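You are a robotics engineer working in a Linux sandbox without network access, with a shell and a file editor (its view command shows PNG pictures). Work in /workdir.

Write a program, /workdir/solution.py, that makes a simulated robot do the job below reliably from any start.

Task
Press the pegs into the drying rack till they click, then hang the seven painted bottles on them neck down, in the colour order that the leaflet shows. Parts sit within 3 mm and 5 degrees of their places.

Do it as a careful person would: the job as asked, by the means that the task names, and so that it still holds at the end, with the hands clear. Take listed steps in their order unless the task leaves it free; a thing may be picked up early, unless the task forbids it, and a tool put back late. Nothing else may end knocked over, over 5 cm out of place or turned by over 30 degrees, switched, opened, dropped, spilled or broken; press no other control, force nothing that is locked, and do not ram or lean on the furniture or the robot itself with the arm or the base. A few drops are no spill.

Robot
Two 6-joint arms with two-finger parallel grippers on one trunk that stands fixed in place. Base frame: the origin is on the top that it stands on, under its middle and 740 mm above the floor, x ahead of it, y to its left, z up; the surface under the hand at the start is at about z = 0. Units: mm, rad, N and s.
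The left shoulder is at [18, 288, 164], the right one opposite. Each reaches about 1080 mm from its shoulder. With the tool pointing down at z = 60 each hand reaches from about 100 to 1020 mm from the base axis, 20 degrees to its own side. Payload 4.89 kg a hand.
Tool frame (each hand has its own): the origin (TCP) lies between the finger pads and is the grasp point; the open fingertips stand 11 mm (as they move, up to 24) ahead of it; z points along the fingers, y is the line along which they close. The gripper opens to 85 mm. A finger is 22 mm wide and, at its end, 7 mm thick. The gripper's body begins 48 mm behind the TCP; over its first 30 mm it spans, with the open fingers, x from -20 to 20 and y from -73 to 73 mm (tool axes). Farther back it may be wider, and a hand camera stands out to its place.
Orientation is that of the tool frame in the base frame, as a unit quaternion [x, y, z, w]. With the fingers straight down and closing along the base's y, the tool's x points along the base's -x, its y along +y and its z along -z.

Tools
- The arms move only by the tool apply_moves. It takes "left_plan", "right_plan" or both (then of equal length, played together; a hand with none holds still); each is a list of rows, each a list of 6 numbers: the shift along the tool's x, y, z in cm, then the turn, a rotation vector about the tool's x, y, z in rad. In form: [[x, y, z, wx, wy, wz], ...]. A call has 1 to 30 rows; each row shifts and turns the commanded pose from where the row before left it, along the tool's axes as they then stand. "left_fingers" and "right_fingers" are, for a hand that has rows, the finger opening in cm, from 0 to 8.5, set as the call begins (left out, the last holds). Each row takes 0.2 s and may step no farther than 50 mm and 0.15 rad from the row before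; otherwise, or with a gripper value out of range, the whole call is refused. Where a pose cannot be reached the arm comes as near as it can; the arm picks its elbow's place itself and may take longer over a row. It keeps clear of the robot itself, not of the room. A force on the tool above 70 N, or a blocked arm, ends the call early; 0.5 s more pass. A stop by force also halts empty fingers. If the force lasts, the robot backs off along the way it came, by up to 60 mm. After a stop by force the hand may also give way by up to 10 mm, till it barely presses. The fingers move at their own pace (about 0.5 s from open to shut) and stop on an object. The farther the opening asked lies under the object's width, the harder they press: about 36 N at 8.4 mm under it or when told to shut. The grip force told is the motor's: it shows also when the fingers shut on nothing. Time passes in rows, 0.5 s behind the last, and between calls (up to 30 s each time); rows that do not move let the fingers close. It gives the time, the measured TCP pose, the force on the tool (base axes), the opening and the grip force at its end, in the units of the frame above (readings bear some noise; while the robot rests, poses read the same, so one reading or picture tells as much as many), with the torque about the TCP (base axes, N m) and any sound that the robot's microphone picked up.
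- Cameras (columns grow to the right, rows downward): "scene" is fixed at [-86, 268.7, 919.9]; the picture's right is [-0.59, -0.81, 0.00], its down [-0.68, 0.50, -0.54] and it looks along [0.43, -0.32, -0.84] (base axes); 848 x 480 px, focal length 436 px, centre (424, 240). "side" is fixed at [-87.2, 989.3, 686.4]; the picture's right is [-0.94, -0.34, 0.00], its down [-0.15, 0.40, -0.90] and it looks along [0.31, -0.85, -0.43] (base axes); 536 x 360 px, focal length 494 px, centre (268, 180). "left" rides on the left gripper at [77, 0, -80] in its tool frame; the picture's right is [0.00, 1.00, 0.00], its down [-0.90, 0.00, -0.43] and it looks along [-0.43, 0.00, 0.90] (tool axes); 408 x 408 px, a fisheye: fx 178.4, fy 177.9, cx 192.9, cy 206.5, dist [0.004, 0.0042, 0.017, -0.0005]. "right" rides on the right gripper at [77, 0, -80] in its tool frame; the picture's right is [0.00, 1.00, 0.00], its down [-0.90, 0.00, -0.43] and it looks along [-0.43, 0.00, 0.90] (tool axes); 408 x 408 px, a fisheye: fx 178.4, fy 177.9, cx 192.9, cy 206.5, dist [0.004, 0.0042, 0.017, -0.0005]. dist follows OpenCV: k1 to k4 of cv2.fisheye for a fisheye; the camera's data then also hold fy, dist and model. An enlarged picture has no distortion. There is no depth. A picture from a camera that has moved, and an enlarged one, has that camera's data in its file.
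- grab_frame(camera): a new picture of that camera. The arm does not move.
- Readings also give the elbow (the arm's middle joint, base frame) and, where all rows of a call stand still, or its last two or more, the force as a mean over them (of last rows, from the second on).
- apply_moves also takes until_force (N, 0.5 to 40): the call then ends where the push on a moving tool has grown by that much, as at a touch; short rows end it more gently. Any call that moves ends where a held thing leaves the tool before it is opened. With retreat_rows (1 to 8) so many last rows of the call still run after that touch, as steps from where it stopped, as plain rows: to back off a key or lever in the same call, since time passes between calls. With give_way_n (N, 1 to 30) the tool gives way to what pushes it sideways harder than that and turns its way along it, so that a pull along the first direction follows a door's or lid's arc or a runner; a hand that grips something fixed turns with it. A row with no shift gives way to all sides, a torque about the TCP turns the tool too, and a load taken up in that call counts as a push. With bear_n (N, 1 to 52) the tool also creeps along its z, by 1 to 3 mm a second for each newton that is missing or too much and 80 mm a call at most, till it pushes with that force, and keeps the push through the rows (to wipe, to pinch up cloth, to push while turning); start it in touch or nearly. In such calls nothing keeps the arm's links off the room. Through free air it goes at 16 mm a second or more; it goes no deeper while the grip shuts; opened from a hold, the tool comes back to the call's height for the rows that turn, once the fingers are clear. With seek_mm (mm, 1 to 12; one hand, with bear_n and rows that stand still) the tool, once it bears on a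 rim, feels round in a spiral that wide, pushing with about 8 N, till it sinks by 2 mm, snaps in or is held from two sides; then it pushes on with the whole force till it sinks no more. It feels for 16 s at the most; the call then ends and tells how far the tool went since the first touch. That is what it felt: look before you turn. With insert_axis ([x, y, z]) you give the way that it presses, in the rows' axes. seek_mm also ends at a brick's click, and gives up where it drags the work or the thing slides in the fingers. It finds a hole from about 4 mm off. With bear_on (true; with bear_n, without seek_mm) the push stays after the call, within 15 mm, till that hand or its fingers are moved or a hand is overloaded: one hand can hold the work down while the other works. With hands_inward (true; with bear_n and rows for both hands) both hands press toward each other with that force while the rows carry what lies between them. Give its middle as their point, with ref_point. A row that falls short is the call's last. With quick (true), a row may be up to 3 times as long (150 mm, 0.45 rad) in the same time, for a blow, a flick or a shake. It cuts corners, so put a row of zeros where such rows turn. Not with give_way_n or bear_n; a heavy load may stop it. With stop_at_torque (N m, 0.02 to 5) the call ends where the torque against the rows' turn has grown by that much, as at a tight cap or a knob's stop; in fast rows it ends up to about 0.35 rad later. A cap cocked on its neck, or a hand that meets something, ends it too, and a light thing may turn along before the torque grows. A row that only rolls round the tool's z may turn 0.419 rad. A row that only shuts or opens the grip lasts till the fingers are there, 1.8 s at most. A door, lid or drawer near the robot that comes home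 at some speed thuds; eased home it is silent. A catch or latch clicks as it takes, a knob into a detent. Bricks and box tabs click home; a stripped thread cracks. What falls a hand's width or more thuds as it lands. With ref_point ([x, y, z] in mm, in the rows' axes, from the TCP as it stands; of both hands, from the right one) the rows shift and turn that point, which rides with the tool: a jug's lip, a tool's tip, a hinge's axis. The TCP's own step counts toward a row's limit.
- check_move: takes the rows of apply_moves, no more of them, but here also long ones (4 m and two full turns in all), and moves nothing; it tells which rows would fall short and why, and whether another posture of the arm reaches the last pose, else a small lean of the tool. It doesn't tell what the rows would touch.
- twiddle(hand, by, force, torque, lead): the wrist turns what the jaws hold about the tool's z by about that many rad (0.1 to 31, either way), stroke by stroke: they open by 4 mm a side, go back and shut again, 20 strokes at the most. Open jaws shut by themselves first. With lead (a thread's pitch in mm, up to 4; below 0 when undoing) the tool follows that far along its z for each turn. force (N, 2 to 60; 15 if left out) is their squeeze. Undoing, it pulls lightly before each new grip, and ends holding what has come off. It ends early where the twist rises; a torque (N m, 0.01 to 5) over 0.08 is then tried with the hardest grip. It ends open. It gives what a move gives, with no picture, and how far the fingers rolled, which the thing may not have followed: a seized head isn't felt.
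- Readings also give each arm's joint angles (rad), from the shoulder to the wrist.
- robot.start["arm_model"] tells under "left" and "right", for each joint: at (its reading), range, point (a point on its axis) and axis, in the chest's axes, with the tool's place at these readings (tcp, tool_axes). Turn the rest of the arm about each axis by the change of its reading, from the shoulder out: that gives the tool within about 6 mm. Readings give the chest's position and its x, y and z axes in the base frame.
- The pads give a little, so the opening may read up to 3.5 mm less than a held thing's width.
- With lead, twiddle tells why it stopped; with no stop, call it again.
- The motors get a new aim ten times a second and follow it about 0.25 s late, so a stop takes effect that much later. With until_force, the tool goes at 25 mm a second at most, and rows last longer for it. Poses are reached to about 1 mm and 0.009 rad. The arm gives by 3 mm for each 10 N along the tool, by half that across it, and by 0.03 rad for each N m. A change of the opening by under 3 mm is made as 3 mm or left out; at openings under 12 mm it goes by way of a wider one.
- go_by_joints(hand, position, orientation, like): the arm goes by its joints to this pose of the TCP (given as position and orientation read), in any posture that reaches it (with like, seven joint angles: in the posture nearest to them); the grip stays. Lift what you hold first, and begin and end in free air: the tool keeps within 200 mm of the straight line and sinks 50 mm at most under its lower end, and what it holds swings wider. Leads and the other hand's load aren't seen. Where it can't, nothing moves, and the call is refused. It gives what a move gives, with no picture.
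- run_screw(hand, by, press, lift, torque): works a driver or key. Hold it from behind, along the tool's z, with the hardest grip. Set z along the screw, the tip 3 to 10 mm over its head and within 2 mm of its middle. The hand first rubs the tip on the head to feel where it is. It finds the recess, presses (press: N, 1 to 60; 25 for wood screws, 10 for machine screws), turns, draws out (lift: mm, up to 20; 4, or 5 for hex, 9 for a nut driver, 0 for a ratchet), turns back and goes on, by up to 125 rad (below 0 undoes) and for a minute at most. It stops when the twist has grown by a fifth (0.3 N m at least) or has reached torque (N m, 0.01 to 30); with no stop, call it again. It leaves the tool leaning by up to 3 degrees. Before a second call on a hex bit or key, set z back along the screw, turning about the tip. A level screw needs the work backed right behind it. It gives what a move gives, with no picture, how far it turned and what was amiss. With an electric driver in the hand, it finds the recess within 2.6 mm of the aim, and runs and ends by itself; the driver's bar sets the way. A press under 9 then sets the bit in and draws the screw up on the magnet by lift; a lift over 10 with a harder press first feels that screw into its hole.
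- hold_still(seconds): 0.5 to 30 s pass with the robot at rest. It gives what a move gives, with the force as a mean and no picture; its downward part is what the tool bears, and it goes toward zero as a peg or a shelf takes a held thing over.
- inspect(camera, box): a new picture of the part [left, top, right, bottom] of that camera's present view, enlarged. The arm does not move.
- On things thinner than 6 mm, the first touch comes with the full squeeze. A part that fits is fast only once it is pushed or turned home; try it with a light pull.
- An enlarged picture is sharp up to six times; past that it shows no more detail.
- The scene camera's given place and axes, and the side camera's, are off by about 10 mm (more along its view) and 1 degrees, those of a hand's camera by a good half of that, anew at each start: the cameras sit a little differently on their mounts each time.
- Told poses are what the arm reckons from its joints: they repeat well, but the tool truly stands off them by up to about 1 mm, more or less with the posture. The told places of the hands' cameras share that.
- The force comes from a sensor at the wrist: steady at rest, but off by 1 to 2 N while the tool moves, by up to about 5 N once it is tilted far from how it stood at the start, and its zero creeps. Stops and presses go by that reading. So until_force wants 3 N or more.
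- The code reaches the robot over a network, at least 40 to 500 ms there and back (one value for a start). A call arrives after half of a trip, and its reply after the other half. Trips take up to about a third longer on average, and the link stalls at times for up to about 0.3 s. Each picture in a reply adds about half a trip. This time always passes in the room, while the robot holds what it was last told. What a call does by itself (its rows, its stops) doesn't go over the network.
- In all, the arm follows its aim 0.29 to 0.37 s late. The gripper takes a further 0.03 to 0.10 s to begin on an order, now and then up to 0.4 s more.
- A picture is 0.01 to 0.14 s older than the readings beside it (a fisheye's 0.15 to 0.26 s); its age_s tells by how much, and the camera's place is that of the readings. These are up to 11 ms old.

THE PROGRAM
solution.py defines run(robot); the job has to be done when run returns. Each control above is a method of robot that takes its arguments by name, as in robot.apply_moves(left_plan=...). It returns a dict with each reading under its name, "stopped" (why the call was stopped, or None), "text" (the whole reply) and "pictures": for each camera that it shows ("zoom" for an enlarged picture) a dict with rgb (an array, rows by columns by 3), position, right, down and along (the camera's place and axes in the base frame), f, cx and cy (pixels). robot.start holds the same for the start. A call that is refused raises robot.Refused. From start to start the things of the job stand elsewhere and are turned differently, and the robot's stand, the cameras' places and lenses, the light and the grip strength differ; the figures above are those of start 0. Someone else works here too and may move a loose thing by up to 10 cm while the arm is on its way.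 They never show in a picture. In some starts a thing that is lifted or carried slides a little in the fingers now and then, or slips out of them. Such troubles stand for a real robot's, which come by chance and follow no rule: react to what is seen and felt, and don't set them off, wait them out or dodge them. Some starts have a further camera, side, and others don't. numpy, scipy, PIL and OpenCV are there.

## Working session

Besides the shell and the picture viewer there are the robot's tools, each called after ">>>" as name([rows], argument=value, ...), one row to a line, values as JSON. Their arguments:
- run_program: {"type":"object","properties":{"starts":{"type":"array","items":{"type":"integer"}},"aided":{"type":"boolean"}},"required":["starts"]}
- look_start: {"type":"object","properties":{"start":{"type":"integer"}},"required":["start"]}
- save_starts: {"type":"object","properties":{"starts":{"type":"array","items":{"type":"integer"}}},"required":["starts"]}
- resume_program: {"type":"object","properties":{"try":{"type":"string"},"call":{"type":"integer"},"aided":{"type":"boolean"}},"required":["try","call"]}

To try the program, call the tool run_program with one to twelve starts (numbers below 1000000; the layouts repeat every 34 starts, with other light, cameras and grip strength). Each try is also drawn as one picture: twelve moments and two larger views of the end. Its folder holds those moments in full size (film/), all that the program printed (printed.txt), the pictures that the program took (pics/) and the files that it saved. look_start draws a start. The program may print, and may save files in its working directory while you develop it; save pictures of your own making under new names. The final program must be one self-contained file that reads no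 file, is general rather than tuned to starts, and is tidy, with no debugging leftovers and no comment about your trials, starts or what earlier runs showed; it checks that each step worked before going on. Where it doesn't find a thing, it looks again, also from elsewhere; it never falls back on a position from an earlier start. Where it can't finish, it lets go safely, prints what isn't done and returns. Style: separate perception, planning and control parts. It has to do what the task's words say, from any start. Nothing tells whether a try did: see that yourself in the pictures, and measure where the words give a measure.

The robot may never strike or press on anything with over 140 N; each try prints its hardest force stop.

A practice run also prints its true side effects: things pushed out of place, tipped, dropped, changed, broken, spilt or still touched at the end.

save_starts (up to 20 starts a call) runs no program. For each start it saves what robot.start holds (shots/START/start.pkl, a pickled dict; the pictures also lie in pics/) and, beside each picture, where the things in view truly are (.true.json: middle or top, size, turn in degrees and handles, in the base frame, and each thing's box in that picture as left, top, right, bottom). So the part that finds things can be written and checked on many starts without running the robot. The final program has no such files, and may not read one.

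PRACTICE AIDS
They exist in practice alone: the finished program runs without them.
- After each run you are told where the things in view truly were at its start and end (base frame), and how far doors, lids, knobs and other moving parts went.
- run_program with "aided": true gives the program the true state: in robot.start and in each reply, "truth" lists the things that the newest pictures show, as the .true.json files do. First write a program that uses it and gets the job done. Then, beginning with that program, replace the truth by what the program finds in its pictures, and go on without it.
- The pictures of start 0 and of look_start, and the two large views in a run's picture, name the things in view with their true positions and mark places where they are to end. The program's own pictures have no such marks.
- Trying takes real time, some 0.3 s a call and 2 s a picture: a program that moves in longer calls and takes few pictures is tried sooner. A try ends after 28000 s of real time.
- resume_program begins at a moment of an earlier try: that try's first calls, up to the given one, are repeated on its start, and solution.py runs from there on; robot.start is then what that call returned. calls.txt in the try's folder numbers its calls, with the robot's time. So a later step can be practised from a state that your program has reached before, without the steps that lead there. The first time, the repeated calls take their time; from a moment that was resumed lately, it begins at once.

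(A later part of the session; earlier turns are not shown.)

>>> run_program(starts=[2072,2041,2043,2046,2049,2051,2054,2056,2059,2063,2066,2070], aided=true)

```text
start 2072: the program ran to its end; ended at 883 s after 386 calls; force stops 0; side effects: none; picture: runs/026_start2072/film.png
truly, at the start (base frame, mm): mini bottle middle [137.0, -81.0, 20.0], turned -88.0 degrees; mini bottle middle [282.0, -65.0, 59.0], turned 85.0 degrees; mini bottle middle [495.0, 141.0, 50.0], turned 0.0 degrees; mini bottle middle [288.0, -171.0, 59.0], turned 7.0 degrees; cordial bottle middle [534.0, -27.0, 65.0], turned 19.0 degrees; cordial bottle middle [364.0, 69.0, 74.0], turned -67.0 degrees; cordial bottle middle [380.0, -145.0, 74.0], turned 30.0 degrees; short peg middle [446.0, 104.0, 80.0], turned -88.0 degrees; short peg middle [449.0, 20.0, 80.0], turned -88.0 degrees; short peg middle [451.0, -22.0, 80.0], turned -88.0 degrees; short peg middle [455.0, -148.0, 80.0], turned -88.0 degrees; long peg middle [447.0, 62.0, 95.0], turned -88.0 degrees; long peg middle [452.0, -64.0, 95.0], turned -88.0 degrees; long peg middle [454.0, -106.0, 95.0], turned -88.0 degrees; drying rack leaflet middle [624.0, 265.0, 133.0], turned -90.0 degrees; fingertip dauber middle [432.0, 475.0, 50.0], turned -90.0 degrees
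truly, at the end (base frame, mm): mini bottle middle [137.0, -81.0, 20.0], turned -88.0 degrees; mini bottle middle [281.0, -66.0, 59.0], turned 85.0 degrees; mini bottle middle [495.0, 141.0, 50.0], turned 0.0 degrees; mini bottle middle [288.0, -171.0, 59.0], turned 7.0 degrees; cordial bottle middle [316.0, 386.0, 113.0], turned -154.0 degrees; cordial bottle middle [361.0, 69.0, 74.0], turned -66.0 degrees; cordial bottle middle [380.0, -144.0, 74.0], turned 30.0 degrees; short peg middle [244.0, 210.0, 75.0], turned -86.0 degrees; short peg middle [244.0, 420.0, 75.0], turned -177.0 degrees; short peg middle [244.0, 350.0, 75.0], turned -178.0 degrees; short peg middle [244.0, 280.0, 75.0], turned 33.0 degrees; long peg middle [316.0, 315.0, 90.0], turned -58.0 degrees; long peg middle [316.0, 385.0, 90.0], turned -29.0 degrees; long peg middle [316.0, 245.0, 90.0], turned -58.0 degrees; fingertip dauber middle [432.0, 475.0, 50.0], turned -90.0 degrees; drying rack middle [280.0, 315.0, 14.0], turned -90.0 degrees
dropped at [331. 201. 348.] 531
Setback: the short peg has left the right hand.
found [('short peg', [387.0, 90.0, 17.0], [-0.24, 0.97, 0.02])]
RESULT pegs 7
END 882

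start 2041: the program ran to its end; ended at 668 s after 368 calls; force stops 0; side effects: none; picture: runs/026_start2041/film.png
truly, at the start (base frame, mm): mini bottle middle [235.0, -170.0, 59.0], turned 1.0 degrees; mini bottle middle [310.0, -140.0, 59.0], turned 130.0 degrees; mini bottle middle [149.0, 96.0, 20.0], turned 91.0 degrees; mini bottle middle [234.0, -75.0, 59.0], turned 65.0 degrees; cordial bottle middle [527.0, -118.0, 65.0], turned 14.0 degrees; cordial bottle middle [299.0, 81.0, 74.0], turned 177.0 degrees; cordial bottle middle [475.0, -255.0, 65.0], turned -100.0 degrees; short peg middle [460.0, 101.0, 80.0], turned -90.0 degrees; short peg middle [460.0, 17.0, 80.0], turned -90.0 degrees; short peg middle [460.0, -25.0, 80.0], turned -90.0 degrees; short peg middle [460.0, -151.0, 80.0], turned -90.0 degrees; long peg middle [460.0, 59.0, 95.0], turned -90.0 degrees; long peg middle [460.0, -67.0, 95.0], turned -90.0 degrees; long peg middle [460.0, -109.0, 95.0], turned -90.0 degrees; drying rack leaflet middle [607.0, 157.0, 133.0], turned -90.0 degrees; bottle board middle [350.0, -25.0, 22.0], turned -90.0 degrees
truly, at the end (base frame, mm): mini bottle middle [235.0, -170.0, 59.0], turned 1.0 degrees; mini bottle middle [310.0, -140.0, 59.0], turned 130.0 degrees; mini bottle middle [149.0, 96.0, 20.0], turned 91.0 degrees; mini bottle middle [234.0, -75.0, 59.0], turned 65.0 degrees; cordial bottle middle [317.0, 386.0, 113.0], turned -149.0 degrees; cordial bottle middle [299.0, 81.0, 74.0], turned 177.0 degrees; cordial bottle middle [475.0, -255.0, 65.0], turned -100.0 degrees; short peg middle [244.0, 210.0, 75.0], turned -76.0 degrees; short peg middle [244.0, 420.0, 75.0], turned -135.0 degrees; short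 peg middle [244.0, 280.0, 75.0], turned 141.0 degrees; short peg middle [244.0, 350.0, 75.0], turned -15.0 degrees; long peg middle [316.0, 385.0, 90.0], turned -45.0 degrees; long peg middle [316.0, 315.0, 90.0], turned -46.0 degrees; long peg middle [316.0, 245.0, 90.0], turned -60.0 degrees; fingertip dauber middle [432.0, 475.0, 50.0], turned -90.0 degrees; drying rack middle [280.0, 315.0, 14.0], turned -90.0 degrees
dropped at [335. 276. 350.] 374
Setback: the short peg has left the right hand.
found [('short peg', [378.0, 296.0, 25.0], [-0.94, 0.12, 0.33])]
RESULT pegs 7
END 668

start 2043: the program ran to its end; ended at 848 s after 366 calls; force stops 0; side effects: none; picture: runs/026_start2043/film.png
truly, at the start (base frame, mm): mini bottle middle [212.0, 156.0, 59.0], turned -122.0 degrees; mini bottle middle [234.0, -75.0, 59.0], turned -159.0 degrees; mini bottle middle [214.0, 91.0, 59.0], turned 173.0 degrees; mini bottle middle [382.0, 224.0, 59.0], turned 85.0 degrees; cordial bottle middle [328.0, 74.0, 74.0], turned -179.0 degrees; cordial bottle middle [283.0, 189.0, 74.0], turned -85.0 degrees; cordial bottle middle [350.0, -136.0, 65.0], turned 115.0 degrees; short peg middle [460.0, 201.0, 80.0], turned -90.0 degrees; short peg middle [460.0, 117.0, 80.0], turned -90.0 degrees; short peg middle [460.0, 75.0, 80.0], turned -90.0 degrees; short peg middle [460.0, -51.0, 80.0], turned -90.0 degrees; long peg middle [460.0, 159.0, 95.0], turned -90.0 degrees; long peg middle [460.0, 33.0, 95.0], turned -90.0 degrees; long peg middle [460.0, -9.0, 95.0], turned -90.0 degrees; drying rack leaflet middle [612.0, 344.0, 133.0], turned -89.0 degrees; fingertip dauber middle [432.0, 575.0, 50.0], turned -90.0 degrees
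truly, at the end (base frame, mm): mini bottle middle [211.0, 156.0, 59.0], turned -122.0 degrees; mini bottle middle [233.0, -75.0, 59.0], turned -159.0 degrees; mini bottle middle [213.0, 91.0, 59.0], turned 173.0 degrees; mini bottle middle [381.0, 224.0, 59.0], turned 85.0 degrees; cordial bottle middle [315.0, 485.0, 113.0], turned -165.0 degrees; cordial bottle middle [282.0, 189.0, 74.0], turned -85.0 degrees; cordial bottle middle [350.0, -136.0, 65.0], turned 115.0 degrees; short peg middle [244.0, 380.0, 75.0], turned 77.0 degrees; short peg middle [244.0, 520.0, 75.0], turned -105.0 degrees; short peg middle [244.0, 450.0, 75.0], turned -168.0 degrees; short peg middle [244.0, 310.0, 75.0], turned -58.0 degrees; long peg middle [316.0, 485.0, 90.0], turned -29.0 degrees; long peg middle [316.0, 415.0, 90.0], turned -30.0 degrees; long peg middle [316.0, 345.0, 90.0], turned -45.0 degrees; fingertip dauber middle [432.0, 575.0, 50.0], turned -90.0 degrees; drying rack middle [280.0, 415.0, 14.0], turned -90.0 degrees
dropped at [378. 441. 337.] 312
Setback: the short peg has left the left hand.
found [('short peg', [419.0, 303.0, 5.0], [0.32, 0.95, 0.01])]
RESULT pegs 7
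END 848

start 2046: the program ran to its end; ended at 710 s after 424 calls; force stops 0; side effects: none; picture: runs/026_start2046/film.png
truly, at the start (base frame, mm): mini bottle middle [263.0, -178.0, 59.0], turned -95.0 degrees; mini bottle middle [136.0, -105.0, 20.0], turned 88.0 degrees; mini bottle middle [371.0, 110.0, 20.0], turned 180.0 degrees; mini bottle middle [283.0, -113.0, 59.0], turned -50.0 degrees; cordial bottle middle [388.0, -349.0, 65.0], turned -41.0 degrees; cordial bottle middle [383.0, 12.0, 74.0], turned 144.0 degrees; cordial bottle middle [382.0, -219.0, 74.0], turned 25.0 degrees; short peg middle [460.0, 1.0, 80.0], turned -90.0 degrees; short peg middle [460.0, -83.0, 80.0], turned -90.0 degrees; short peg middle [460.0, -125.0, 80.0], turned -90.0 degrees; short peg middle [460.0, -251.0, 80.0], turned -90.0 degrees; long peg middle [460.0, -41.0, 95.0], turned -90.0 degrees; long peg middle [460.0, -167.0, 95.0], turned -90.0 degrees; long peg middle [460.0, -209.0, 95.0], turned -90.0 degrees; drying rack leaflet middle [625.0, 51.0, 133.0], turned -92.0 degrees; fingertip dauber middle [431.0, 375.0, 50.0], turned -90.0 degrees
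truly, at the end (base frame, mm): mini bottle middle [263.0, -178.0, 59.0], turned -95.0 degrees; mini bottle middle [136.0, -105.0, 20.0], turned 88.0 degrees; mini bottle middle [371.0, 110.0, 20.0], turned 180.0 degrees; mini bottle middle [283.0, -113.0, 59.0], turned -50.0 degrees; cordial bottle middle [388.0, -349.0, 65.0], turned -41.0 degrees; cordial bottle middle [383.0, 12.0, 74.0], turned 144.0 degrees; cordial bottle middle [382.0, -219.0, 74.0], turned 25.0 degrees; short peg middle [244.0, 250.0, 75.0], turned -59.0 degrees; short peg middle [244.0, 180.0, 75.0], turned -59.0 degrees; short peg middle [244.0, 110.0, 75.0], turned -59.0 degrees; short peg middle [550.0, -18.0, 60.0], turned -78.0 degrees; long peg middle [316.0, 285.0, 90.0], turned -53.0 degrees; long peg middle [316.0, 215.0, 90.0], turned -45.0 degrees; long peg middle [316.0, 145.0, 90.0], turned -44.0 degrees; drying rack leaflet middle [625.0, 51.0, 133.0], turned -92.0 degrees; bottle board middle [350.0, -125.0, 22.0], turned -90.0 degrees
dropped at [454.  68. 372.] 396
Setback: the short peg has left the right hand.
found [('short peg', [549.0, -18.0, 66.0], [0.5, 0.04, 0.86])]
Setback: no part that is wanted next is in reach.
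found [('short peg', [551.0, -19.0, 60.0], [0.51, 0.04, 0.86])]
Setback: no part that is wanted next is in reach.
found [('short peg', [551.0, -19.0, 61.0], [0.51, 0.04, 0.86])]
Setback: no part that is wanted next is in reach.
Stopping: there were too many setbacks in a row.
RESULT pegs 6
END 710

start 2049: the program ran to its end; ended at 643 s after 348 calls; force stops 0; side effects: none; picture: runs/026_start2049/film.png
truly, at the start (base frame, mm): mini bottle middle [250.0, -66.0, 59.0], turned -90.0 degrees; mini bottle middle [277.0, -165.0, 59.0], turned 101.0 degrees; mini bottle middle [211.0, 90.0, 59.0], turned -40.0 degrees; mini bottle middle [259.0, -1.0, 59.0], turned -147.0 degrees; cordial bottle middle [373.0, -258.0, 65.0], turned 171.0 degrees; cordial bottle middle [352.0, 36.0, 74.0], turned -132.0 degrees; cordial bottle middle [533.0, -224.0, 65.0], turned 62.0 degrees; short peg middle [460.0, 101.0, 80.0], turned -90.0 degrees; short peg middle [460.0, 17.0, 80.0], turned -90.0 degrees; short peg middle [460.0, -25.0, 80.0], turned -90.0 degrees; short peg middle [460.0, -151.0, 80.0], turned -90.0 degrees; long peg middle [460.0, 59.0, 95.0], turned -90.0 degrees; long peg middle [460.0, -67.0, 95.0], turned -90.0 degrees; long peg middle [460.0, -109.0, 95.0], turned -90.0 degrees; drying rack leaflet middle [611.0, 246.0, 133.0], turned -91.0 degrees; bottle board middle [350.0, -25.0, 22.0], turned -90.0 degrees
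truly, at the end (base frame, mm): mini bottle middle [249.0, -65.0, 59.0], turned -90.0 degrees; mini bottle middle [276.0, -164.0, 59.0], turned 101.0 degrees; mini bottle middle [145.0, 91.0, 20.0], turned -90.0 degrees; mini bottle middle [258.0, 0.0, 59.0], turned -147.0 degrees; cordial bottle middle [373.0, -258.0, 65.0], turned 171.0 degrees; cordial bottle middle [351.0, 37.0, 74.0], turned -132.0 degrees; cordial bottle middle [317.0, 384.0, 113.0], turned 133.0 degrees; short peg middle [244.0, 420.0, 75.0], turned -149.0 degrees; short peg middle [244.0, 350.0, 75.0], turned -59.0 degrees; short peg middle [244.0, 280.0, 75.0], turned -60.0 degrees; short peg middle [244.0, 210.0, 75.0], turned -45.0 degrees; long peg middle [316.0, 385.0, 90.0], turned -44.0 degrees; long peg middle [316.0, 315.0, 90.0], turned -49.0 degrees; long peg middle [316.0, 245.0, 90.0], turned -60.0 degrees; fingertip dauber middle [432.0, 475.0, 50.0], turned -90.0 degrees; drying rack middle [280.0, 315.0, 14.0], turned -90.0 degrees
dropped at [292. 194. 335.] 265
Setback: the short peg has left the right hand.
found [('short peg', [324.0, 181.0, 96.0], [-0.01, 0.0, 1.0])]
RESULT pegs 7
END 643

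start 2051: the program ran to its end; ended at 880 s after 443 calls; force stops 0; side effects: none; picture: runs/026_start2051/film.png
truly, at the start (base frame, mm): mini bottle middle [290.0, -191.0, 59.0], turned 82.0 degrees; mini bottle middle [288.0, -260.0, 59.0], turned 178.0 degrees; mini bottle middle [212.0, -1.0, 59.0], turned 116.0 degrees; mini bottle middle [331.0, -33.0, 59.0], turned 176.0 degrees; cordial bottle middle [420.0, -376.0, 65.0], turned -116.0 degrees; cordial bottle middle [216.0, -160.0, 74.0], turned -78.0 degrees; cordial bottle middle [527.0, -320.0, 65.0], turned -74.0 degrees; short peg middle [460.0, 1.0, 80.0], turned -90.0 degrees; short peg middle [460.0, -83.0, 80.0], turned -90.0 degrees; short peg middle [460.0, -125.0, 80.0], turned -90.0 degrees; short peg middle [460.0, -251.0, 80.0], turned -90.0 degrees; long peg middle [460.0, -41.0, 95.0], turned -90.0 degrees; long peg middle [460.0, -167.0, 95.0], turned -90.0 degrees; long peg middle [460.0, -209.0, 95.0], turned -90.0 degrees; drying rack leaflet middle [615.0, 162.0, 133.0], turned -92.0 degrees; bottle board middle [350.0, -125.0, 22.0], turned -90.0 degrees
truly, at the end (base frame, mm): mini bottle middle [289.0, -191.0, 59.0], turned 82.0 degrees; mini bottle middle [286.0, -260.0, 59.0], turned 178.0 degrees; mini bottle middle [211.0, -1.0, 59.0], turned 116.0 degrees; mini bottle middle [330.0, -33.0, 59.0], turned 175.0 degrees; cordial bottle middle [420.0, -376.0, 65.0], turned -116.0 degrees; cordial bottle middle [215.0, -160.0, 74.0], turned -78.0 degrees; cordial bottle middle [316.0, 284.0, 113.0], turned -91.0 degrees; short peg middle [244.0, 250.0, 75.0], turned -61.0 degrees; short peg middle [244.0, 180.0, 75.0], turned -60.0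 degrees; short peg middle [244.0, 110.0, 75.0], turned -60.0 degrees; short peg middle [244.0, 320.0, 75.0], turned -24.0 degrees; long peg middle [316.0, 285.0, 90.0], turned -59.0 degrees; long peg middle [316.0, 215.0, 90.0], turned -44.0 degrees; long peg middle [316.0, 145.0, 90.0], turned -44.0 degrees; fingertip dauber middle [431.0, 375.0, 50.0], turned -90.0 degrees; drying rack middle [280.0, 215.0, 14.0], turned -90.0 degrees
dropped at [380. 194. 363.] 426
Setback: the short peg has left the right hand.
found [('short peg', [482.0, -219.0, 13.0], [0.0, 1.0, 0.01])]
found [('short peg', [432.0, 109.0, 69.0], [0.0, -0.01, 1.0])]
RESULT pegs 7
END 880

start 2054: the program ran to its end; ended at 757 s after 392 calls; force stops 0; side effects: none; picture: runs/026_start2054/film.png
truly, at the start (base frame, mm): mini bottle middle [316.0, -636.0, 59.0], turned 125.0 degrees; mini bottle middle [226.0, -628.0, 59.0], turned 2.0 degrees; mini bottle middle [239.0, -407.0, 59.0], turned -135.0 degrees; mini bottle middle [389.0, -453.0, 59.0], turned -102.0 degrees; cordial bottle middle [360.0, -750.0, 65.0], turned 149.0 degrees; cordial bottle middle [314.0, -397.0, 74.0], turned -90.0 degrees; cordial bottle middle [391.0, -638.0, 74.0], turned -74.0 degrees; short peg middle [460.0, -399.0, 80.0], turned -90.0 degrees; short peg middle [460.0, -483.0, 80.0], turned -90.0 degrees; short peg middle [460.0, -525.0, 80.0], turned -90.0 degrees; short peg middle [460.0, -651.0, 80.0], turned -90.0 degrees; long peg middle [460.0, -441.0, 95.0], turned -90.0 degrees; long peg middle [460.0, -567.0, 95.0], turned -90.0 degrees; long peg middle [460.0, -609.0, 95.0], turned -90.0 degrees; fingertip dauber middle [432.0, -25.0, 50.0], turned -90.0 degrees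; drying rack middle [280.0, -185.0, 14.0], turned -90.0 degrees
truly, at the end (base frame, mm): mini bottle middle [316.0, -636.0, 59.0], turned 125.0 degrees; mini bottle middle [226.0, -628.0, 59.0], turned 2.0 degrees; mini bottle middle [244.0, -219.0, 98.0], turned 60.0 degrees; mini bottle middle [389.0, -453.0, 59.0], turned -102.0 degrees; cordial bottle middle [360.0, -750.0, 65.0], turned 149.0 degrees; cordial bottle middle [314.0, -397.0, 74.0], turned -90.0 degrees; cordial bottle middle [391.0, -638.0, 74.0], turned -74.0 degrees; short peg middle [244.0, -80.0, 75.0], turned -29.0 degrees; short peg middle [244.0, -220.0, 75.0], turned 60.0 degrees; short peg middle [244.0, -150.0, 75.0], turned -30.0 degrees; short peg middle [244.0, -290.0, 75.0], turned -44.0 degrees; long peg middle [316.0, -185.0, 90.0], turned -44.0 degrees; long peg middle [316.0, -255.0, 90.0], turned -43.0 degrees; long peg middle [316.0, -115.0, 90.0], turned -15.0 degrees; drying rack middle [280.0, -185.0, 14.0], turned -90.0 degrees; fingertip dauber middle [432.0, -25.0, 50.0], turned -90.0 degrees
dropped at [ 382. -258.  338.] 333
Setback: the short peg has left the right hand.
found [('short peg', [474.0, -356.0, 14.0], [0.59, -0.79, 0.14])]
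RESULT pegs 7
END 757

start 2056: the program ran to its end; ended at 605 s after 363 calls; force stops 0; side effects: none; picture: runs/026_start2056/film.png
truly, at the start (base frame, mm): mini bottle middle [225.0, -126.0, 59.0], turned -114.0 degrees; mini bottle middle [291.0, -259.0, 59.0], turned 149.0 degrees; mini bottle middle [239.0, -49.0, 59.0], turned -167.0 degrees; mini bottle middle [384.0, -61.0, 59.0], turned 49.0 degrees; cordial bottle middle [365.0, -207.0, 74.0], turned -63.0 degrees; cordial bottle middle [409.0, 21.0, 74.0], turned 171.0 degrees; cordial bottle middle [350.0, -125.0, 74.0], turned -90.0 degrees; short peg middle [460.0, 1.0, 80.0], turned -90.0 degrees; short peg middle [460.0, -83.0, 80.0], turned -90.0 degrees; short peg middle [460.0, -125.0, 80.0], turned -90.0 degrees; short peg middle [460.0, -251.0, 80.0], turned -90.0 degrees; long peg middle [460.0, -41.0, 95.0], turned -90.0 degrees; long peg middle [460.0, -167.0, 95.0], turned -90.0 degrees; long peg middle [460.0, -209.0, 95.0], turned -90.0 degrees; drying rack leaflet middle [621.0, 156.0, 133.0], turned -91.0 degrees; bottle board middle [350.0, -125.0, 22.0], turned -90.0 degrees
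truly, at the end (base frame, mm): mini bottle middle [225.0, -126.0, 59.0], turned -114.0 degrees; mini bottle middle [291.0, -259.0, 59.0], turned 150.0 degrees; mini bottle middle [239.0, -49.0, 59.0], turned -167.0 degrees; mini bottle middle [384.0, -61.0, 59.0], turned 49.0 degrees; cordial bottle middle [365.0, -207.0, 74.0], turned -63.0 degrees; cordial bottle middle [409.0, 21.0, 74.0], turned 171.0 degrees; cordial bottle middle [317.0, 284.0, 113.0], turned -61.0 degrees; short peg middle [244.0, 320.0, 75.0], turned -63.0 degrees; short peg middle [244.0, 180.0, 75.0], turned -60.0 degrees; short peg middle [244.0, 110.0, 75.0], turned -60.0 degrees; short peg middle [244.0, 250.0, 75.0], turned -30.0 degrees; long peg middle [316.0, 285.0, 90.0], turned -60.0 degrees; long peg middle [316.0, 215.0, 90.0], turned -45.0 degrees; long peg middle [316.0, 145.0, 90.0], turned -44.0 degrees; fingertip dauber middle [432.0, 375.0, 50.0], turned -90.0 degrees; drying rack middle [280.0, 215.0, 14.0], turned -90.0 degrees
dropped at [420.  77. 339.] 235
Setback: the short peg has left the right hand.
found [('short peg', [439.0, 42.0, 68.0], [0.0, -0.01, 1.0])]
RESULT pegs 7
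END 605

start 2059: the program ran to its end; ended at 838 s after 487 calls; force stops 0; side effects: none; picture: runs/026_start2059/film.png
truly, at the start (base frame, mm): mini bottle middle [250.0, -66.0, 59.0], turned -90.0 degrees; mini bottle middle [142.0, -270.0, 20.0], turned -89.0 degrees; mini bottle middle [217.0, 101.0, 59.0], turned -53.0 degrees; mini bottle middle [280.0, 19.0, 59.0], turned -176.0 degrees; cordial bottle middle [396.0, -132.0, 74.0], turned -169.0 degrees; cordial bottle middle [407.0, 58.0, 74.0], turned 120.0 degrees; cordial bottle middle [460.0, -238.0, 65.0], turned -114.0 degrees; short peg middle [460.0, 101.0, 80.0], turned -90.0 degrees; short peg middle [460.0, 17.0, 80.0], turned -90.0 degrees; short peg middle [460.0, -25.0, 80.0], turned -90.0 degrees; short peg middle [460.0, -151.0, 80.0], turned -90.0 degrees; long peg middle [460.0, 59.0, 95.0], turned -90.0 degrees; long peg middle [460.0, -67.0, 95.0], turned -90.0 degrees; long peg middle [460.0, -109.0, 95.0], turned -90.0 degrees; drying rack leaflet middle [605.0, 150.0, 133.0], turned -90.0 degrees; fingertip dauber middle [432.0, 475.0, 50.0], turned -90.0 degrees
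truly, at the end (base frame, mm): mini bottle middle [250.0, -66.0, 59.0], turned -90.0 degrees; mini bottle middle [142.0, -270.0, 20.0], turned -89.0 degrees; mini bottle middle [217.0, 101.0, 59.0], turned -53.0 degrees; mini bottle middle [280.0, 19.0, 59.0], turned -176.0 degrees; cordial bottle middle [317.0, 386.0, 113.0], turned 33.0 degrees; cordial bottle middle [407.0, 58.0, 74.0], turned 120.0 degrees; cordial bottle middle [460.0, -238.0, 65.0], turned -114.0 degrees; short peg middle [244.0, 210.0, 75.0], turned -75.0 degrees; short peg middle [244.0, 420.0, 75.0], turned -119.0 degrees; short peg middle [244.0, 350.0, 75.0], turned -58.0 degrees; short peg middle [244.0, 280.0, 75.0], turned -27.0 degrees; long peg middle [316.0, 385.0, 90.0], turned -37.0 degrees; long peg middle [316.0, 315.0, 90.0], turned -49.0 degrees; long peg middle [316.0, 245.0, 90.0], turned -60.0 degrees; fingertip dauber middle [432.0, 475.0, 50.0], turned -90.0 degrees; drying rack middle [280.0, 315.0, 14.0], turned -90.0 degrees
dropped at [406.  95. 354.] 396
Setback: the short peg has left the right hand.
found []
found []
found [('short peg', [433.0, 34.0, 80.0], [-0.01, 0.01, 1.0])]
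RESULT pegs 7
END 838

start 2063: the program did not end by itself; ended at 442 s after 258 calls; force stops 0; side effects: none; picture: runs/026_start2063/film.png
truly, at the start (base frame, mm): mini bottle middle [276.0, -571.0, 59.0], turned -45.0 degrees; mini bottle middle [233.0, -680.0, 59.0], turned -80.0 degrees; mini bottle middle [229.0, -384.0, 59.0], turned 30.0 degrees; mini bottle middle [241.0, -463.0, 59.0], turned 12.0 degrees; cordial bottle middle [524.0, -710.0, 65.0], turned 40.0 degrees; cordial bottle middle [363.0, -394.0, 74.0], turned -134.0 degrees; cordial bottle middle [344.0, -679.0, 74.0], turned 130.0 degrees; short peg middle [460.0, -399.0, 80.0], turned -90.0 degrees; short peg middle [460.0, -483.0, 80.0], turned -90.0 degrees; short peg middle [460.0, -525.0, 80.0], turned -90.0 degrees; short peg middle [460.0, -651.0, 80.0], turned -90.0 degrees; long peg middle [460.0, -441.0, 95.0], turned -90.0 degrees; long peg middle [460.0, -567.0, 95.0], turned -90.0 degrees; long peg middle [460.0, -609.0, 95.0], turned -90.0 degrees; fingertip dauber middle [432.0, -25.0, 50.0], turned -90.0 degrees; drying rack leaflet middle [631.0, -257.0, 133.0], turned -91.0 degrees
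truly, at the end (base frame, mm): mini bottle middle [277.0, -571.0, 59.0], turned -46.0 degrees; mini bottle middle [234.0, -680.0, 59.0], turned -80.0 degrees; mini bottle middle [230.0, -384.0, 59.0], turned 30.0 degrees; mini bottle middle [242.0, -463.0, 59.0], turned 12.0 degrees; cordial bottle middle [524.0, -710.0, 65.0], turned 40.0 degrees; cordial bottle middle [364.0, -394.0, 74.0], turned -134.0 degrees; cordial bottle middle [345.0, -679.0, 74.0], turned 130.0 degrees; short peg middle [244.0, -80.0, 75.0], turned -29.0 degrees; short peg middle [244.0, -150.0, 75.0], turned -31.0 degrees; short peg middle [415.0, -370.0, 77.0], turned -84.0 degrees; short peg middle [461.0, -651.0, 80.0], turned -90.0 degrees; long peg middle [316.0, -185.0, 90.0], turned -45.0 degrees; long peg middle [316.0, -255.0, 90.0], turned -48.0 degrees; long peg middle [316.0, -115.0, 90.0], turned -16.0 degrees; drying rack middle [280.0, -185.0, 14.0], turned -90.0 degrees; bottle board middle [351.0, -525.0, 22.0], turned -90.0 degrees

start 2066: the program did not end by itself; ended at 344 s after 202 calls; force stops 0; side effects: none; picture: runs/026_start2066/film.png
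truly, at the start (base frame, mm): mini bottle middle [287.0, -249.0, 59.0], turned -89.0 degrees; mini bottle middle [397.0, -80.0, 59.0], turned -152.0 degrees; mini bottle middle [253.0, -74.0, 59.0], turned 71.0 degrees; mini bottle middle [318.0, -315.0, 59.0], turned 151.0 degrees; cordial bottle middle [337.0, -440.0, 65.0], turned -119.0 degrees; cordial bottle middle [257.0, -157.0, 74.0], turned -165.0 degrees; cordial bottle middle [370.0, -238.0, 74.0], turned 8.0 degrees; short peg middle [460.0, -99.0, 80.0], turned -90.0 degrees; short peg middle [460.0, -183.0, 80.0], turned -90.0 degrees; short peg middle [460.0, -225.0, 80.0], turned -90.0 degrees; short peg middle [460.0, -351.0, 80.0], turned -90.0 degrees; long peg middle [460.0, -141.0, 95.0], turned -90.0 degrees; long peg middle [460.0, -267.0, 95.0], turned -90.0 degrees; long peg middle [460.0, -309.0, 95.0], turned -90.0 degrees; drying rack leaflet middle [622.0, 22.0, 133.0], turned -91.0 degrees; bottle board middle [350.0, -225.0, 22.0], turned -90.0 degrees
truly, at the end (base frame, mm): mini bottle middle [287.0, -249.0, 59.0], turned -89.0 degrees; mini bottle middle [397.0, -80.0, 59.0], turned -152.0 degrees; mini bottle middle [253.0, -74.0, 59.0], turned 71.0 degrees; mini bottle middle [318.0, -315.0, 59.0], turned 151.0 degrees; cordial bottle middle [337.0, -440.0, 65.0], turned -119.0 degrees; cordial bottle middle [257.0, -157.0, 74.0], turned -165.0 degrees; cordial bottle middle [370.0, -238.0, 74.0], turned 8.0 degrees; short peg middle [385.0, 94.0, 5.0], turned 152.0 degrees; short peg middle [460.0, -183.0, 80.0], turned -90.0 degrees; short peg middle [460.0, -225.0, 80.0], turned -90.0 degrees; short peg middle [460.0, -351.0, 80.0], turned -90.0 degrees; long peg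 middle [316.0, 185.0, 90.0], turned -60.0 degrees; long peg middle [316.0, 115.0, 90.0], turned -44.0 degrees; long peg middle [316.0, 45.0, 90.0], turned -46.0 degrees; drying rack middle [280.0, 115.0, 14.0], turned -90.0 degrees

start 2070: the program ran to its end; ended at 764 s after 413 calls; force stops 0; side effects: none; picture: runs/026_start2070/film.png
truly, at the start (base frame, mm): mini bottle middle [200.0, -416.0, 59.0], turned -90.0 degrees; mini bottle middle [237.0, -525.0, 59.0], turned -161.0 degrees; mini bottle middle [170.0, -267.0, 59.0], turned -89.0 degrees; mini bottle middle [200.0, -334.0, 59.0], turned -90.0 degrees; cordial bottle middle [358.0, -498.0, 74.0], turned -42.0 degrees; cordial bottle middle [273.0, -244.0, 74.0], turned 51.0 degrees; cordial bottle middle [485.0, -467.0, 65.0], turned 38.0 degrees; short peg middle [410.0, -249.0, 80.0], turned -90.0 degrees; short peg middle [410.0, -333.0, 80.0], turned -90.0 degrees; short peg middle [410.0, -375.0, 80.0], turned -90.0 degrees; short peg middle [410.0, -501.0, 80.0], turned -90.0 degrees; long peg middle [410.0, -291.0, 95.0], turned -90.0 degrees; long peg middle [410.0, -417.0, 95.0], turned -90.0 degrees; long peg middle [410.0, -459.0, 95.0], turned -90.0 degrees; drying rack leaflet middle [580.0, -148.0, 133.0], turned -91.0 degrees; bottle board middle [300.0, -375.0, 22.0], turned -90.0 degrees
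truly, at the end (base frame, mm): mini bottle middle [200.0, -416.0, 59.0], turned -90.0 degrees; mini bottle middle [237.0, -525.0, 59.0], turned -161.0 degrees; mini bottle middle [170.0, -267.0, 59.0], turned -89.0 degrees; mini bottle middle [194.0, 69.0, 98.0], turned -120.0 degrees; cordial bottle middle [358.0, -498.0, 74.0], turned -42.0 degrees; cordial bottle middle [273.0, -244.0, 74.0], turned 51.0 degrees; cordial bottle middle [485.0, -467.0, 65.0], turned 38.0 degrees; short peg middle [194.0, 70.0, 75.0], turned -61.0 degrees; short peg middle [194.0, 0.0, 75.0], turned -31.0 degrees; short peg middle [194.0, -70.0, 75.0], turned 180.0 degrees; short peg middle [195.0, -140.0, 75.0], turned -62.0 degrees; long peg middle [266.0, 35.0, 90.0], turned -45.0 degrees; long peg middle [266.0, -35.0, 90.0], turned 149.0 degrees; long peg middle [266.0, -105.0, 90.0], turned 135.0 degrees; drying rack middle [230.0, -35.0, 14.0], turned -90.0 degrees; fingertip dauber middle [382.0, 125.0, 50.0], turned -90.0 degrees
Trying again: the long peg does not go into its hole.
dropped at [327. -48. 340.] 347
Setback: the short peg has left the right hand.
found [('short peg', [357.0, -172.0, 10.0], [-0.34, -0.94, 0.09])]
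RESULT pegs 7
END 764
```

```bash
cd /workdir; for s in 2063 2066; do echo == $s; ls runs/026_start$s; tail -5 runs/026_start$s/calls.txt | cut -c1-250; tail -12 runs/026_start$s/out.txt | cut -c1-300; tail -c 800 runs/026_start$s/printed.txt; done; free -m; df -h /workdir | tail -1
```

```text
== 2063
calls.txt
film
film.png
out.txt
pics
printed.txt
solution.py
254 440.5 s apply_moves
255 440.8 s inspect
256 441.4 s inspect
257 441.7 s inspect
258 442.2 s inspect
319 confirm c0.84/1.0 [ 0.6 -0.2 -0.2] err [ 1.1 -0.8 -0.7] tilt 0.0/0
346 fit_load 1 c0.80/0.9 foot [-0.1  0.2 -0.1] end [-0.2 -0.  -0.1] err [ 0.3 -0.7 -0.5] tilt 0.2/0
346 sight_place (None,) c0.73/1.0 [ 0.7 -0.5  0. ]
351 weigh -0.4
354 feel short [-0.   0.8  4.2] F [ 0.5  0.6 -1.7] rot [ 1.1 -2.7  0. ]
364 feel short [-0.   0.6  9.8] F [0.2 0.2 0.5] rot [-0.8 -1.8  0. ]
367 press True z 141.8 F [ 0.3  0.2 35.1]
369 next_errand ==== 5 short peg [ 460. -526.   80.] right 113 [ 0.  0. -1.] > right [ 0.  0. -1.]
375 confirm c0.81/1.0 [ 0.8 -0.3 -0.2] err [ 0.3 -1.  -0.7] tilt 0.0/0
dropped at [ 384. -325.  342.] 391
Setback: the short peg has left the right hand.
408 rack_move c0.95/2.9 [ 280.1 -186.    28.6] by [ 0.8 -0.3 -0. ]
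== 2066
calls.txt
film
film.png
out.txt
pics
printed.txt
solution.py
198 341.4 s apply_moves
199 341.7 s inspect
200 342.3 s inspect
201 342.8 s inspect
202 343.3 s inspect
226 confirm c0.76/1.0 [-0.4 -0.8 -0.2] err [ 0.1  0.  -0.7] tilt 0.1/0
246 fit_load 1 c0.79/0.9 foot [-1.  -0.1 -0. ] end [-0.4 -0.1 -0. ] err [ 0.3 -0.4  0. ] tilt 0.1/0
246 sight_place (None,) c0.78/1.0 [-0.9 -0.6 -0. ]
251 weigh -0.2
254 feel short [-0.3 -0.1  4.8] F [ 0.2  1.2 -0.3] rot [-2.3 -2.2 -0. ]
264 feel short [ 0.  -0.1 10.3] F [-0.2  1.   1.2] rot [-1.1  2.6  0. ]
266 press True z 171.8 F [-0.   0.8 35. ]
269 next_errand ==== 3 short peg [461. -98.  80.] right 113 [ 0.  0. -1.] > right [ 0.  0. -1.]
274 confirm c0.83/1.0 [-1.3 -1.1  0.3] err [-0.5 -0.3 -0.2] tilt 0.1/0
dropped at [425.   6. 341.] 290
Setback: the short peg has left the right hand.
306 rack_move c0.93/2.7 [280.  114.7  28.6] by [-0.1 -1.   0.4]
               total        used        free      shared  buff/cache   available
Mem:            3984         350        3657          13         202        3634
Swap:              0           0           0
/dev/vda        252G   16G   66G  20% /
```

```bash
cd /workdir; for s in 2072 2041 2043 2046 2049 2051 2054 2056 2059 2070; do echo == $s; sed -n '/dropped at/,$p' runs/026_start$s/out.txt | grep -E "stray|found|Setback|dropped|search|Trying" | cut -c1-260; done
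```

```text
== 2072
dropped at [331. 201. 348.] 531
Setback: the short peg has left the right hand.
0 stray 24 [('short peg', [288.0, 163.0, 18.0], np.float64(0.26)), ('short peg', [531.0, 292.0, 49.0], np.float64(0.22)), ('short peg', [388.0, 92.0, 10.0], np.float64(0.13)), ('short peg', [22.0, -222.0, 105.0], np.float64(0.13))]
0 stray 3 [('short peg', [372.0, 146.0, 17.0], np.float64(0.17))]
0 stray 3 []
0 stray 3 [('short peg', [388.0, 86.0, 18.0], np.float64(0.28)), ('short peg', [374.0, 143.0, 18.0], np.float64(0.07)), ('short peg', [474.0, 68.0, 51.0], np.float64(0.06))]
found [('short peg', [387.0, 90.0, 17.0], [-0.24, 0.97, 0.02])]
690 search ['black', 'pink', 'black', 'pink', 'white', 'blue', 'pink'] missing [] [('short peg', [387.0, 90.0, 17.0], 'L'), ('black cordial bottle', [534.0, -28.0, 65.0], ''), ('pink cordial bottle', [363.0, 68.0, 74.0], ''), ('black cordial bottle', [380.0, -
== 2041
dropped at [335. 276. 350.] 374
Setback: the short peg has left the right hand.
0 stray 24 [('short peg', [378.0, 297.0, 26.0], np.float64(0.68)), ('short peg', [130.0, 357.0, 71.0], np.float64(0.29)), ('short peg', [278.0, 164.0, 17.0], np.float64(0.21)), ('short peg', [-1.0, -220.0, 77.0], np.float64(0.19))]
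0 stray 3 [('short peg', [379.0, 296.0, 24.0], np.float64(0.7))]
found [('short peg', [378.0, 296.0, 25.0], [-0.94, 0.12, 0.33])]
457 search ['black', 'pink', 'black', 'pink', 'white', 'blue', 'pink'] missing [] [('short peg', [378.0, 296.0, 25.0], 'L'), ('black cordial bottle', [527.0, -117.0, 65.0], ''), ('black cordial bottle', [475.0, -255.0, 65.0], ''), ('pink cordial bottle', [300.
== 2043
dropped at [378. 441. 337.] 312
Setback: the short peg has left the left hand.
0 stray 24 [('short peg', [419.0, 302.0, 2.0], np.float64(0.44)), ('short peg', [412.0, 64.0, 87.0], np.float64(0.3)), ('short peg', [489.0, 34.0, 53.0], np.float64(0.24)), ('short peg', [38.0, 106.0, 66.0], np.float64(0.23))]
0 stray 3 [('short peg', [419.0, 303.0, 5.0], np.float64(0.53))]
found [('short peg', [419.0, 303.0, 5.0], [0.32, 0.95, 0.01])]
419 search ['black', 'pink', 'black', 'pink', 'white', 'blue', 'pink'] missing [] [('short peg', [419.0, 303.0, 5.0], 'L'), ('pink cordial bottle', [281.0, 189.0, 74.0], ''), ('black cordial bottle', [349.0, -136.0, 65.0], ''), ('black cordial bottle', [326.0,
== 2046
dropped at [454.  68. 372.] 396
Setback: the short peg has left the right hand.
0 stray 24 [('short peg', [264.0, 431.0, 56.0], np.float64(0.46)), ('short peg', [505.0, -17.0, 111.0], np.float64(0.32)), ('short peg', [131.0, 357.0, 70.0], np.float64(0.23)), ('short peg', [391.0, 530.0, 31.0], np.float64(0.19))]
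0 stray 3 [('short peg', [278.0, 428.0, 82.0], np.float64(0.38)), ('short peg', [242.0, 478.0, 80.0], np.float64(0.12)), ('short peg', [379.0, 464.0, 52.0], np.float64(0.08))]
0 stray 3 [('short peg', [550.0, -18.0, 66.0], np.float64(0.63)), ('short peg', [485.0, -141.0, 48.0], np.float64(0.27)), ('short peg', [487.0, -46.0, 54.0], np.float64(0.17))]
found [('short peg', [549.0, -18.0, 66.0], [0.5, 0.04, 0.86])]
504 search ['black', 'pink', 'black', 'pink', 'white', 'blue', 'pink'] missing [] [('pink cordial bottle', [384.0, 12.0, 74.0], ''), ('black cordial bottle', [388.0, -349.0, 65.0], ''), ('black cordial bottle', [383.0, -219.0, 74.0], ''), ('white mini bottle',
Setback: no part that is wanted next is in reach.
0 stray 24 [('short peg', [553.0, -19.0, 68.0], np.float64(0.61)), ('short peg', [378.0, -269.0, 77.0], np.float64(0.13)), ('short peg', [483.0, -118.0, 65.0], np.float64(0.1)), ('short peg', [483.0, -32.0, 57.0], np.float64(0.08))]
0 stray 3 [('short peg', [551.0, -20.0, 58.0], np.float64(0.65)), ('short peg', [487.0, -63.0, 8.0], np.float64(0.33))]
found [('short peg', [551.0, -19.0, 60.0], [0.51, 0.04, 0.86])]
600 search ['black', 'pink', 'black', 'pink', 'white', 'blue', 'pink'] missing [] [('pink cordial bottle', [383.0, 10.0, 74.0], ''), ('black cordial bottle', [382.0, -221.0, 74.0], ''), ('black cordial bottle', [388.0, -348.0, 65.0], ''), ('blue mini bottle', 
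Setback: no part that is wanted next is in reach.
0 stray 24 [('short peg', [550.0, -18.0, 63.0], np.float64(0.65)), ('short peg', [475.0, -38.0, 76.0], np.float64(0.16)), ('short peg', [488.0, -103.0, 32.0], np.float64(0.12)), ('short peg', [258.0, 390.0, 88.0], np.float64(0.1))]
0 stray 3 [('short peg', [549.0, -19.0, 58.0], np.float64(0.6)), ('short peg', [493.0, -57.0, 28.0], np.float64(0.37))]
found [('short peg', [551.0, -19.0, 61.0], [0.51, 0.04, 0.86])]
710 search ['black', 'pink', 'black', 'pink', 'white', 'blue', 'pink'] missing [] [('pink cordial bottle', [384.0, 11.0, 74.0], ''), ('black cordial bottle', [388.0, -349.0, 65.0], ''), ('black cordial bottle', [382.0, -218.0, 74.0], ''), ('white mini bottle',
Setback: no part that is wanted next is in reach.
== 2049
dropped at [292. 194. 335.] 265
Setback: the short peg has left the right hand.
0 stray 24 [('short peg', [324.0, 182.0, 95.0], np.float64(0.46)), ('short peg', [210.0, 395.0, 16.0], np.float64(0.42)), ('short peg', [491.0, 226.0, 78.0], np.float64(0.22)), ('short peg', [210.0, 323.0, 17.0], np.float64(0.19))]
0 stray 3 [('short peg', [323.0, 181.0, 97.0], np.float64(0.62)), ('short peg', [348.0, 132.0, 12.0], np.float64(0.09))]
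found [('short peg', [324.0, 181.0, 96.0], [-0.01, 0.0, 1.0])]
356 search ['black', 'pink', 'black', 'pink', 'white', 'blue', 'pink'] missing [] [('black cordial bottle', [535.0, -223.0, 65.0], ''), ('black cordial bottle', [374.0, -256.0, 65.0], ''), ('pink cordial bottle', [353.0, 37.0, 74.0], ''), ('pink mini bottle', 
== 2051
dropped at [380. 194. 363.] 426
Setback: the short peg has left the right hand.
0 stray 24 [('short peg', [424.0, -168.0, 65.0], np.float64(0.42)), ('short peg', [426.0, -240.0, 61.0], np.float64(0.4)), ('short peg', [422.0, -107.0, 73.0], np.float64(0.34)), ('short peg', [434.0, 109.0, 69.0], np.float64(0.34))]
0 stray 3 [('short peg', [488.0, -178.0, 35.0], np.float64(0.12)), ('short peg', [429.0, -211.0, 63.0], np.float64(0.1))]
0 stray 3 [('short peg', [482.0, -209.0, 13.0], np.float64(0.34))]
0 stray 3 [('short peg', [487.0, -114.0, 42.0], np.float64(0.07))]
found [('short peg', [482.0, -219.0, 13.0], [0.0, 1.0, 0.01])]
0 stray 24 [('short peg', [515.0, -152.0, 3.0], np.float64(0.12)), ('short peg', [414.0, -214.0, 105.0], np.float64(0.12)), ('short peg', [431.0, 112.0, 68.0], np.float64(0.12)), ('short peg', [223.0, 82.0, 65.0], np.float64(0.09))]
0 stray 3 [('short peg', [482.0, -194.0, 11.0], np.float64(0.27)), ('short peg', [483.0, -58.0, 9.0], np.float64(0.19)), ('short peg', [483.0, -128.0, 9.0], np.float64(0.18))]
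0 stray 3 []
0 stray 3 [('short peg', [433.0, 109.0, 68.0], np.float64(0.37))]
found [('short peg', [432.0, 109.0, 69.0], [0.0, -0.01, 1.0])]
745 search ['black', 'pink', 'black', 'pink', 'white', 'blue', 'pink'] missing [] [('black cordial bottle', [525.0, -319.0, 65.0], ''), ('pink cordial bottle', [213.0, -160.0, 74.0], ''), ('black cordial bottle', [420.0, -376.0, 65.0], ''), ('blue mini bottle'
== 2054
dropped at [ 382. -258.  338.] 333
Setback: the short peg has left the right hand.
0 stray 24 [('short peg', [471.0, -352.0, 15.0], np.float64(0.35)), ('short peg', [500.0, -470.0, 10.0], np.float64(0.25)), ('short peg', [391.0, -7.0, 71.0], np.float64(0.21)), ('short peg', [-68.0, 214.0, 56.0], np.float64(0.19))]
0 stray 3 [('short peg', [474.0, -356.0, 14.0], np.float64(0.46)), ('short peg', [484.0, -446.0, 51.0], np.float64(0.24))]
found [('short peg', [474.0, -356.0, 14.0], [0.59, -0.79, 0.14])]
488 search ['black', 'pink', 'black', 'pink', 'white', 'blue', 'pink'] missing [] [('short peg', [474.0, -356.0, 14.0], 'L'), ('pink cordial bottle', [314.0, -397.0, 74.0], ''), ('black cordial bottle', [359.0, -750.0, 65.0], ''), ('black cordial bottle', [390
== 2056
dropped at [420.  77. 339.] 235
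Setback: the short peg has left the right hand.
0 stray 24 [('short peg', [130.0, 356.0, 70.0], np.float64(0.22)), ('short peg', [440.0, 42.0, 69.0], np.float64(0.21)), ('short peg', [257.0, 425.0, 71.0], np.float64(0.18)), ('short peg', [399.0, 536.0, 7.0], np.float64(0.16))]
0 stray 3 [('short peg', [195.0, 326.0, 49.0], np.float64(0.29))]
0 stray 3 [('short peg', [440.0, 42.0, 70.0], np.float64(0.41))]
0 stray 3 []
found [('short peg', [439.0, 42.0, 68.0], [0.0, -0.01, 1.0])]
337 search ['black', 'pink', 'black', 'pink', 'white', 'blue', 'pink'] missing [] [('pink cordial bottle', [410.0, 20.0, 74.0], ''), ('black cordial bottle', [351.0, -126.0, 74.0], ''), ('black cordial bottle', [366.0, -208.0, 74.0], ''), ('white mini bottle',
== 2059
dropped at [406.  95. 354.] 396
Setback: the short peg has left the right hand.
0 stray 24 [('short peg', [209.0, 388.0, 13.0], np.float64(0.29)), ('short peg', [478.0, 137.0, 87.0], np.float64(0.25)), ('short peg', [527.0, 174.0, 30.0], np.float64(0.17)), ('short peg', [208.0, 321.0, 14.0], np.float64(0.15))]
0 stray 3 []
0 stray 3 [('short peg', [428.0, 31.0, 69.0], np.float64(0.21)), ('short peg', [485.0, 106.0, 18.0], np.float64(0.16))]
0 stray 3 [('short peg', [497.0, 88.0, 57.0], np.float64(0.14))]
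found []
0 stray 24 [('short peg', [528.0, 202.0, 38.0], np.float64(0.2)), ('short peg', [501.0, -120.0, 56.0], np.float64(0.1)), ('short peg', [557.0, -528.0, 74.0], np.float64(0.09))]
0 stray 3 [('short peg', [484.0, 94.0, 10.0], np.float64(0.19))]
0 stray 3 [('short peg', [485.0, -108.0, 10.0], np.float64(0.06))]
0 stray 3 []
found []
0 stray 24 [('short peg', [432.0, 34.0, 77.0], np.float64(0.16))]
0 stray 3 [('short peg', [433.0, 34.0, 83.0], np.float64(0.4)), ('short peg', [483.0, 4.0, 47.0], np.float64(0.26))]
found [('short peg', [433.0, 34.0, 80.0], [-0.01, 0.01, 1.0])]
702 search ['black', 'pink', 'black', 'pink', 'white', 'blue', 'pink'] missing [] [('pink cordial bottle', [408.0, 58.0, 74.0], ''), ('black cordial bottle', [458.0, -235.0, 74.0], ''), ('black cordial bottle', [397.0, -133.0, 74.0], ''), ('white mini bottle',
== 2070
dropped at [327. -48. 340.] 347
Setback: the short peg has left the right hand.
0 stray 24 [('short peg', [357.0, -171.0, 14.0], np.float64(0.57)), ('short peg', [387.0, -390.0, 41.0], np.float64(0.36)), ('short peg', [424.0, -476.0, 68.0], np.float64(0.25)), ('short peg', [387.0, -341.0, 42.0], np.float64(0.18))]
0 stray 3 [('short peg', [358.0, -169.0, 11.0], np.float64(0.51)), ('short peg', [302.0, -111.0, 20.0], np.float64(0.17)), ('short peg', [436.0, -265.0, 87.0], np.float64(0.17))]
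found [('short peg', [357.0, -172.0, 10.0], [-0.34, -0.94, 0.09])]
438 search ['black', 'pink', 'black', 'pink', 'white', 'blue', 'pink'] missing [] [('short peg', [357.0, -172.0, 10.0], 'L'), ('black cordial bottle', [358.0, -498.0, 74.0], ''), ('black cordial bottle', [485.0, -467.0, 65.0], ''), ('pink cordial bottle', [274
```

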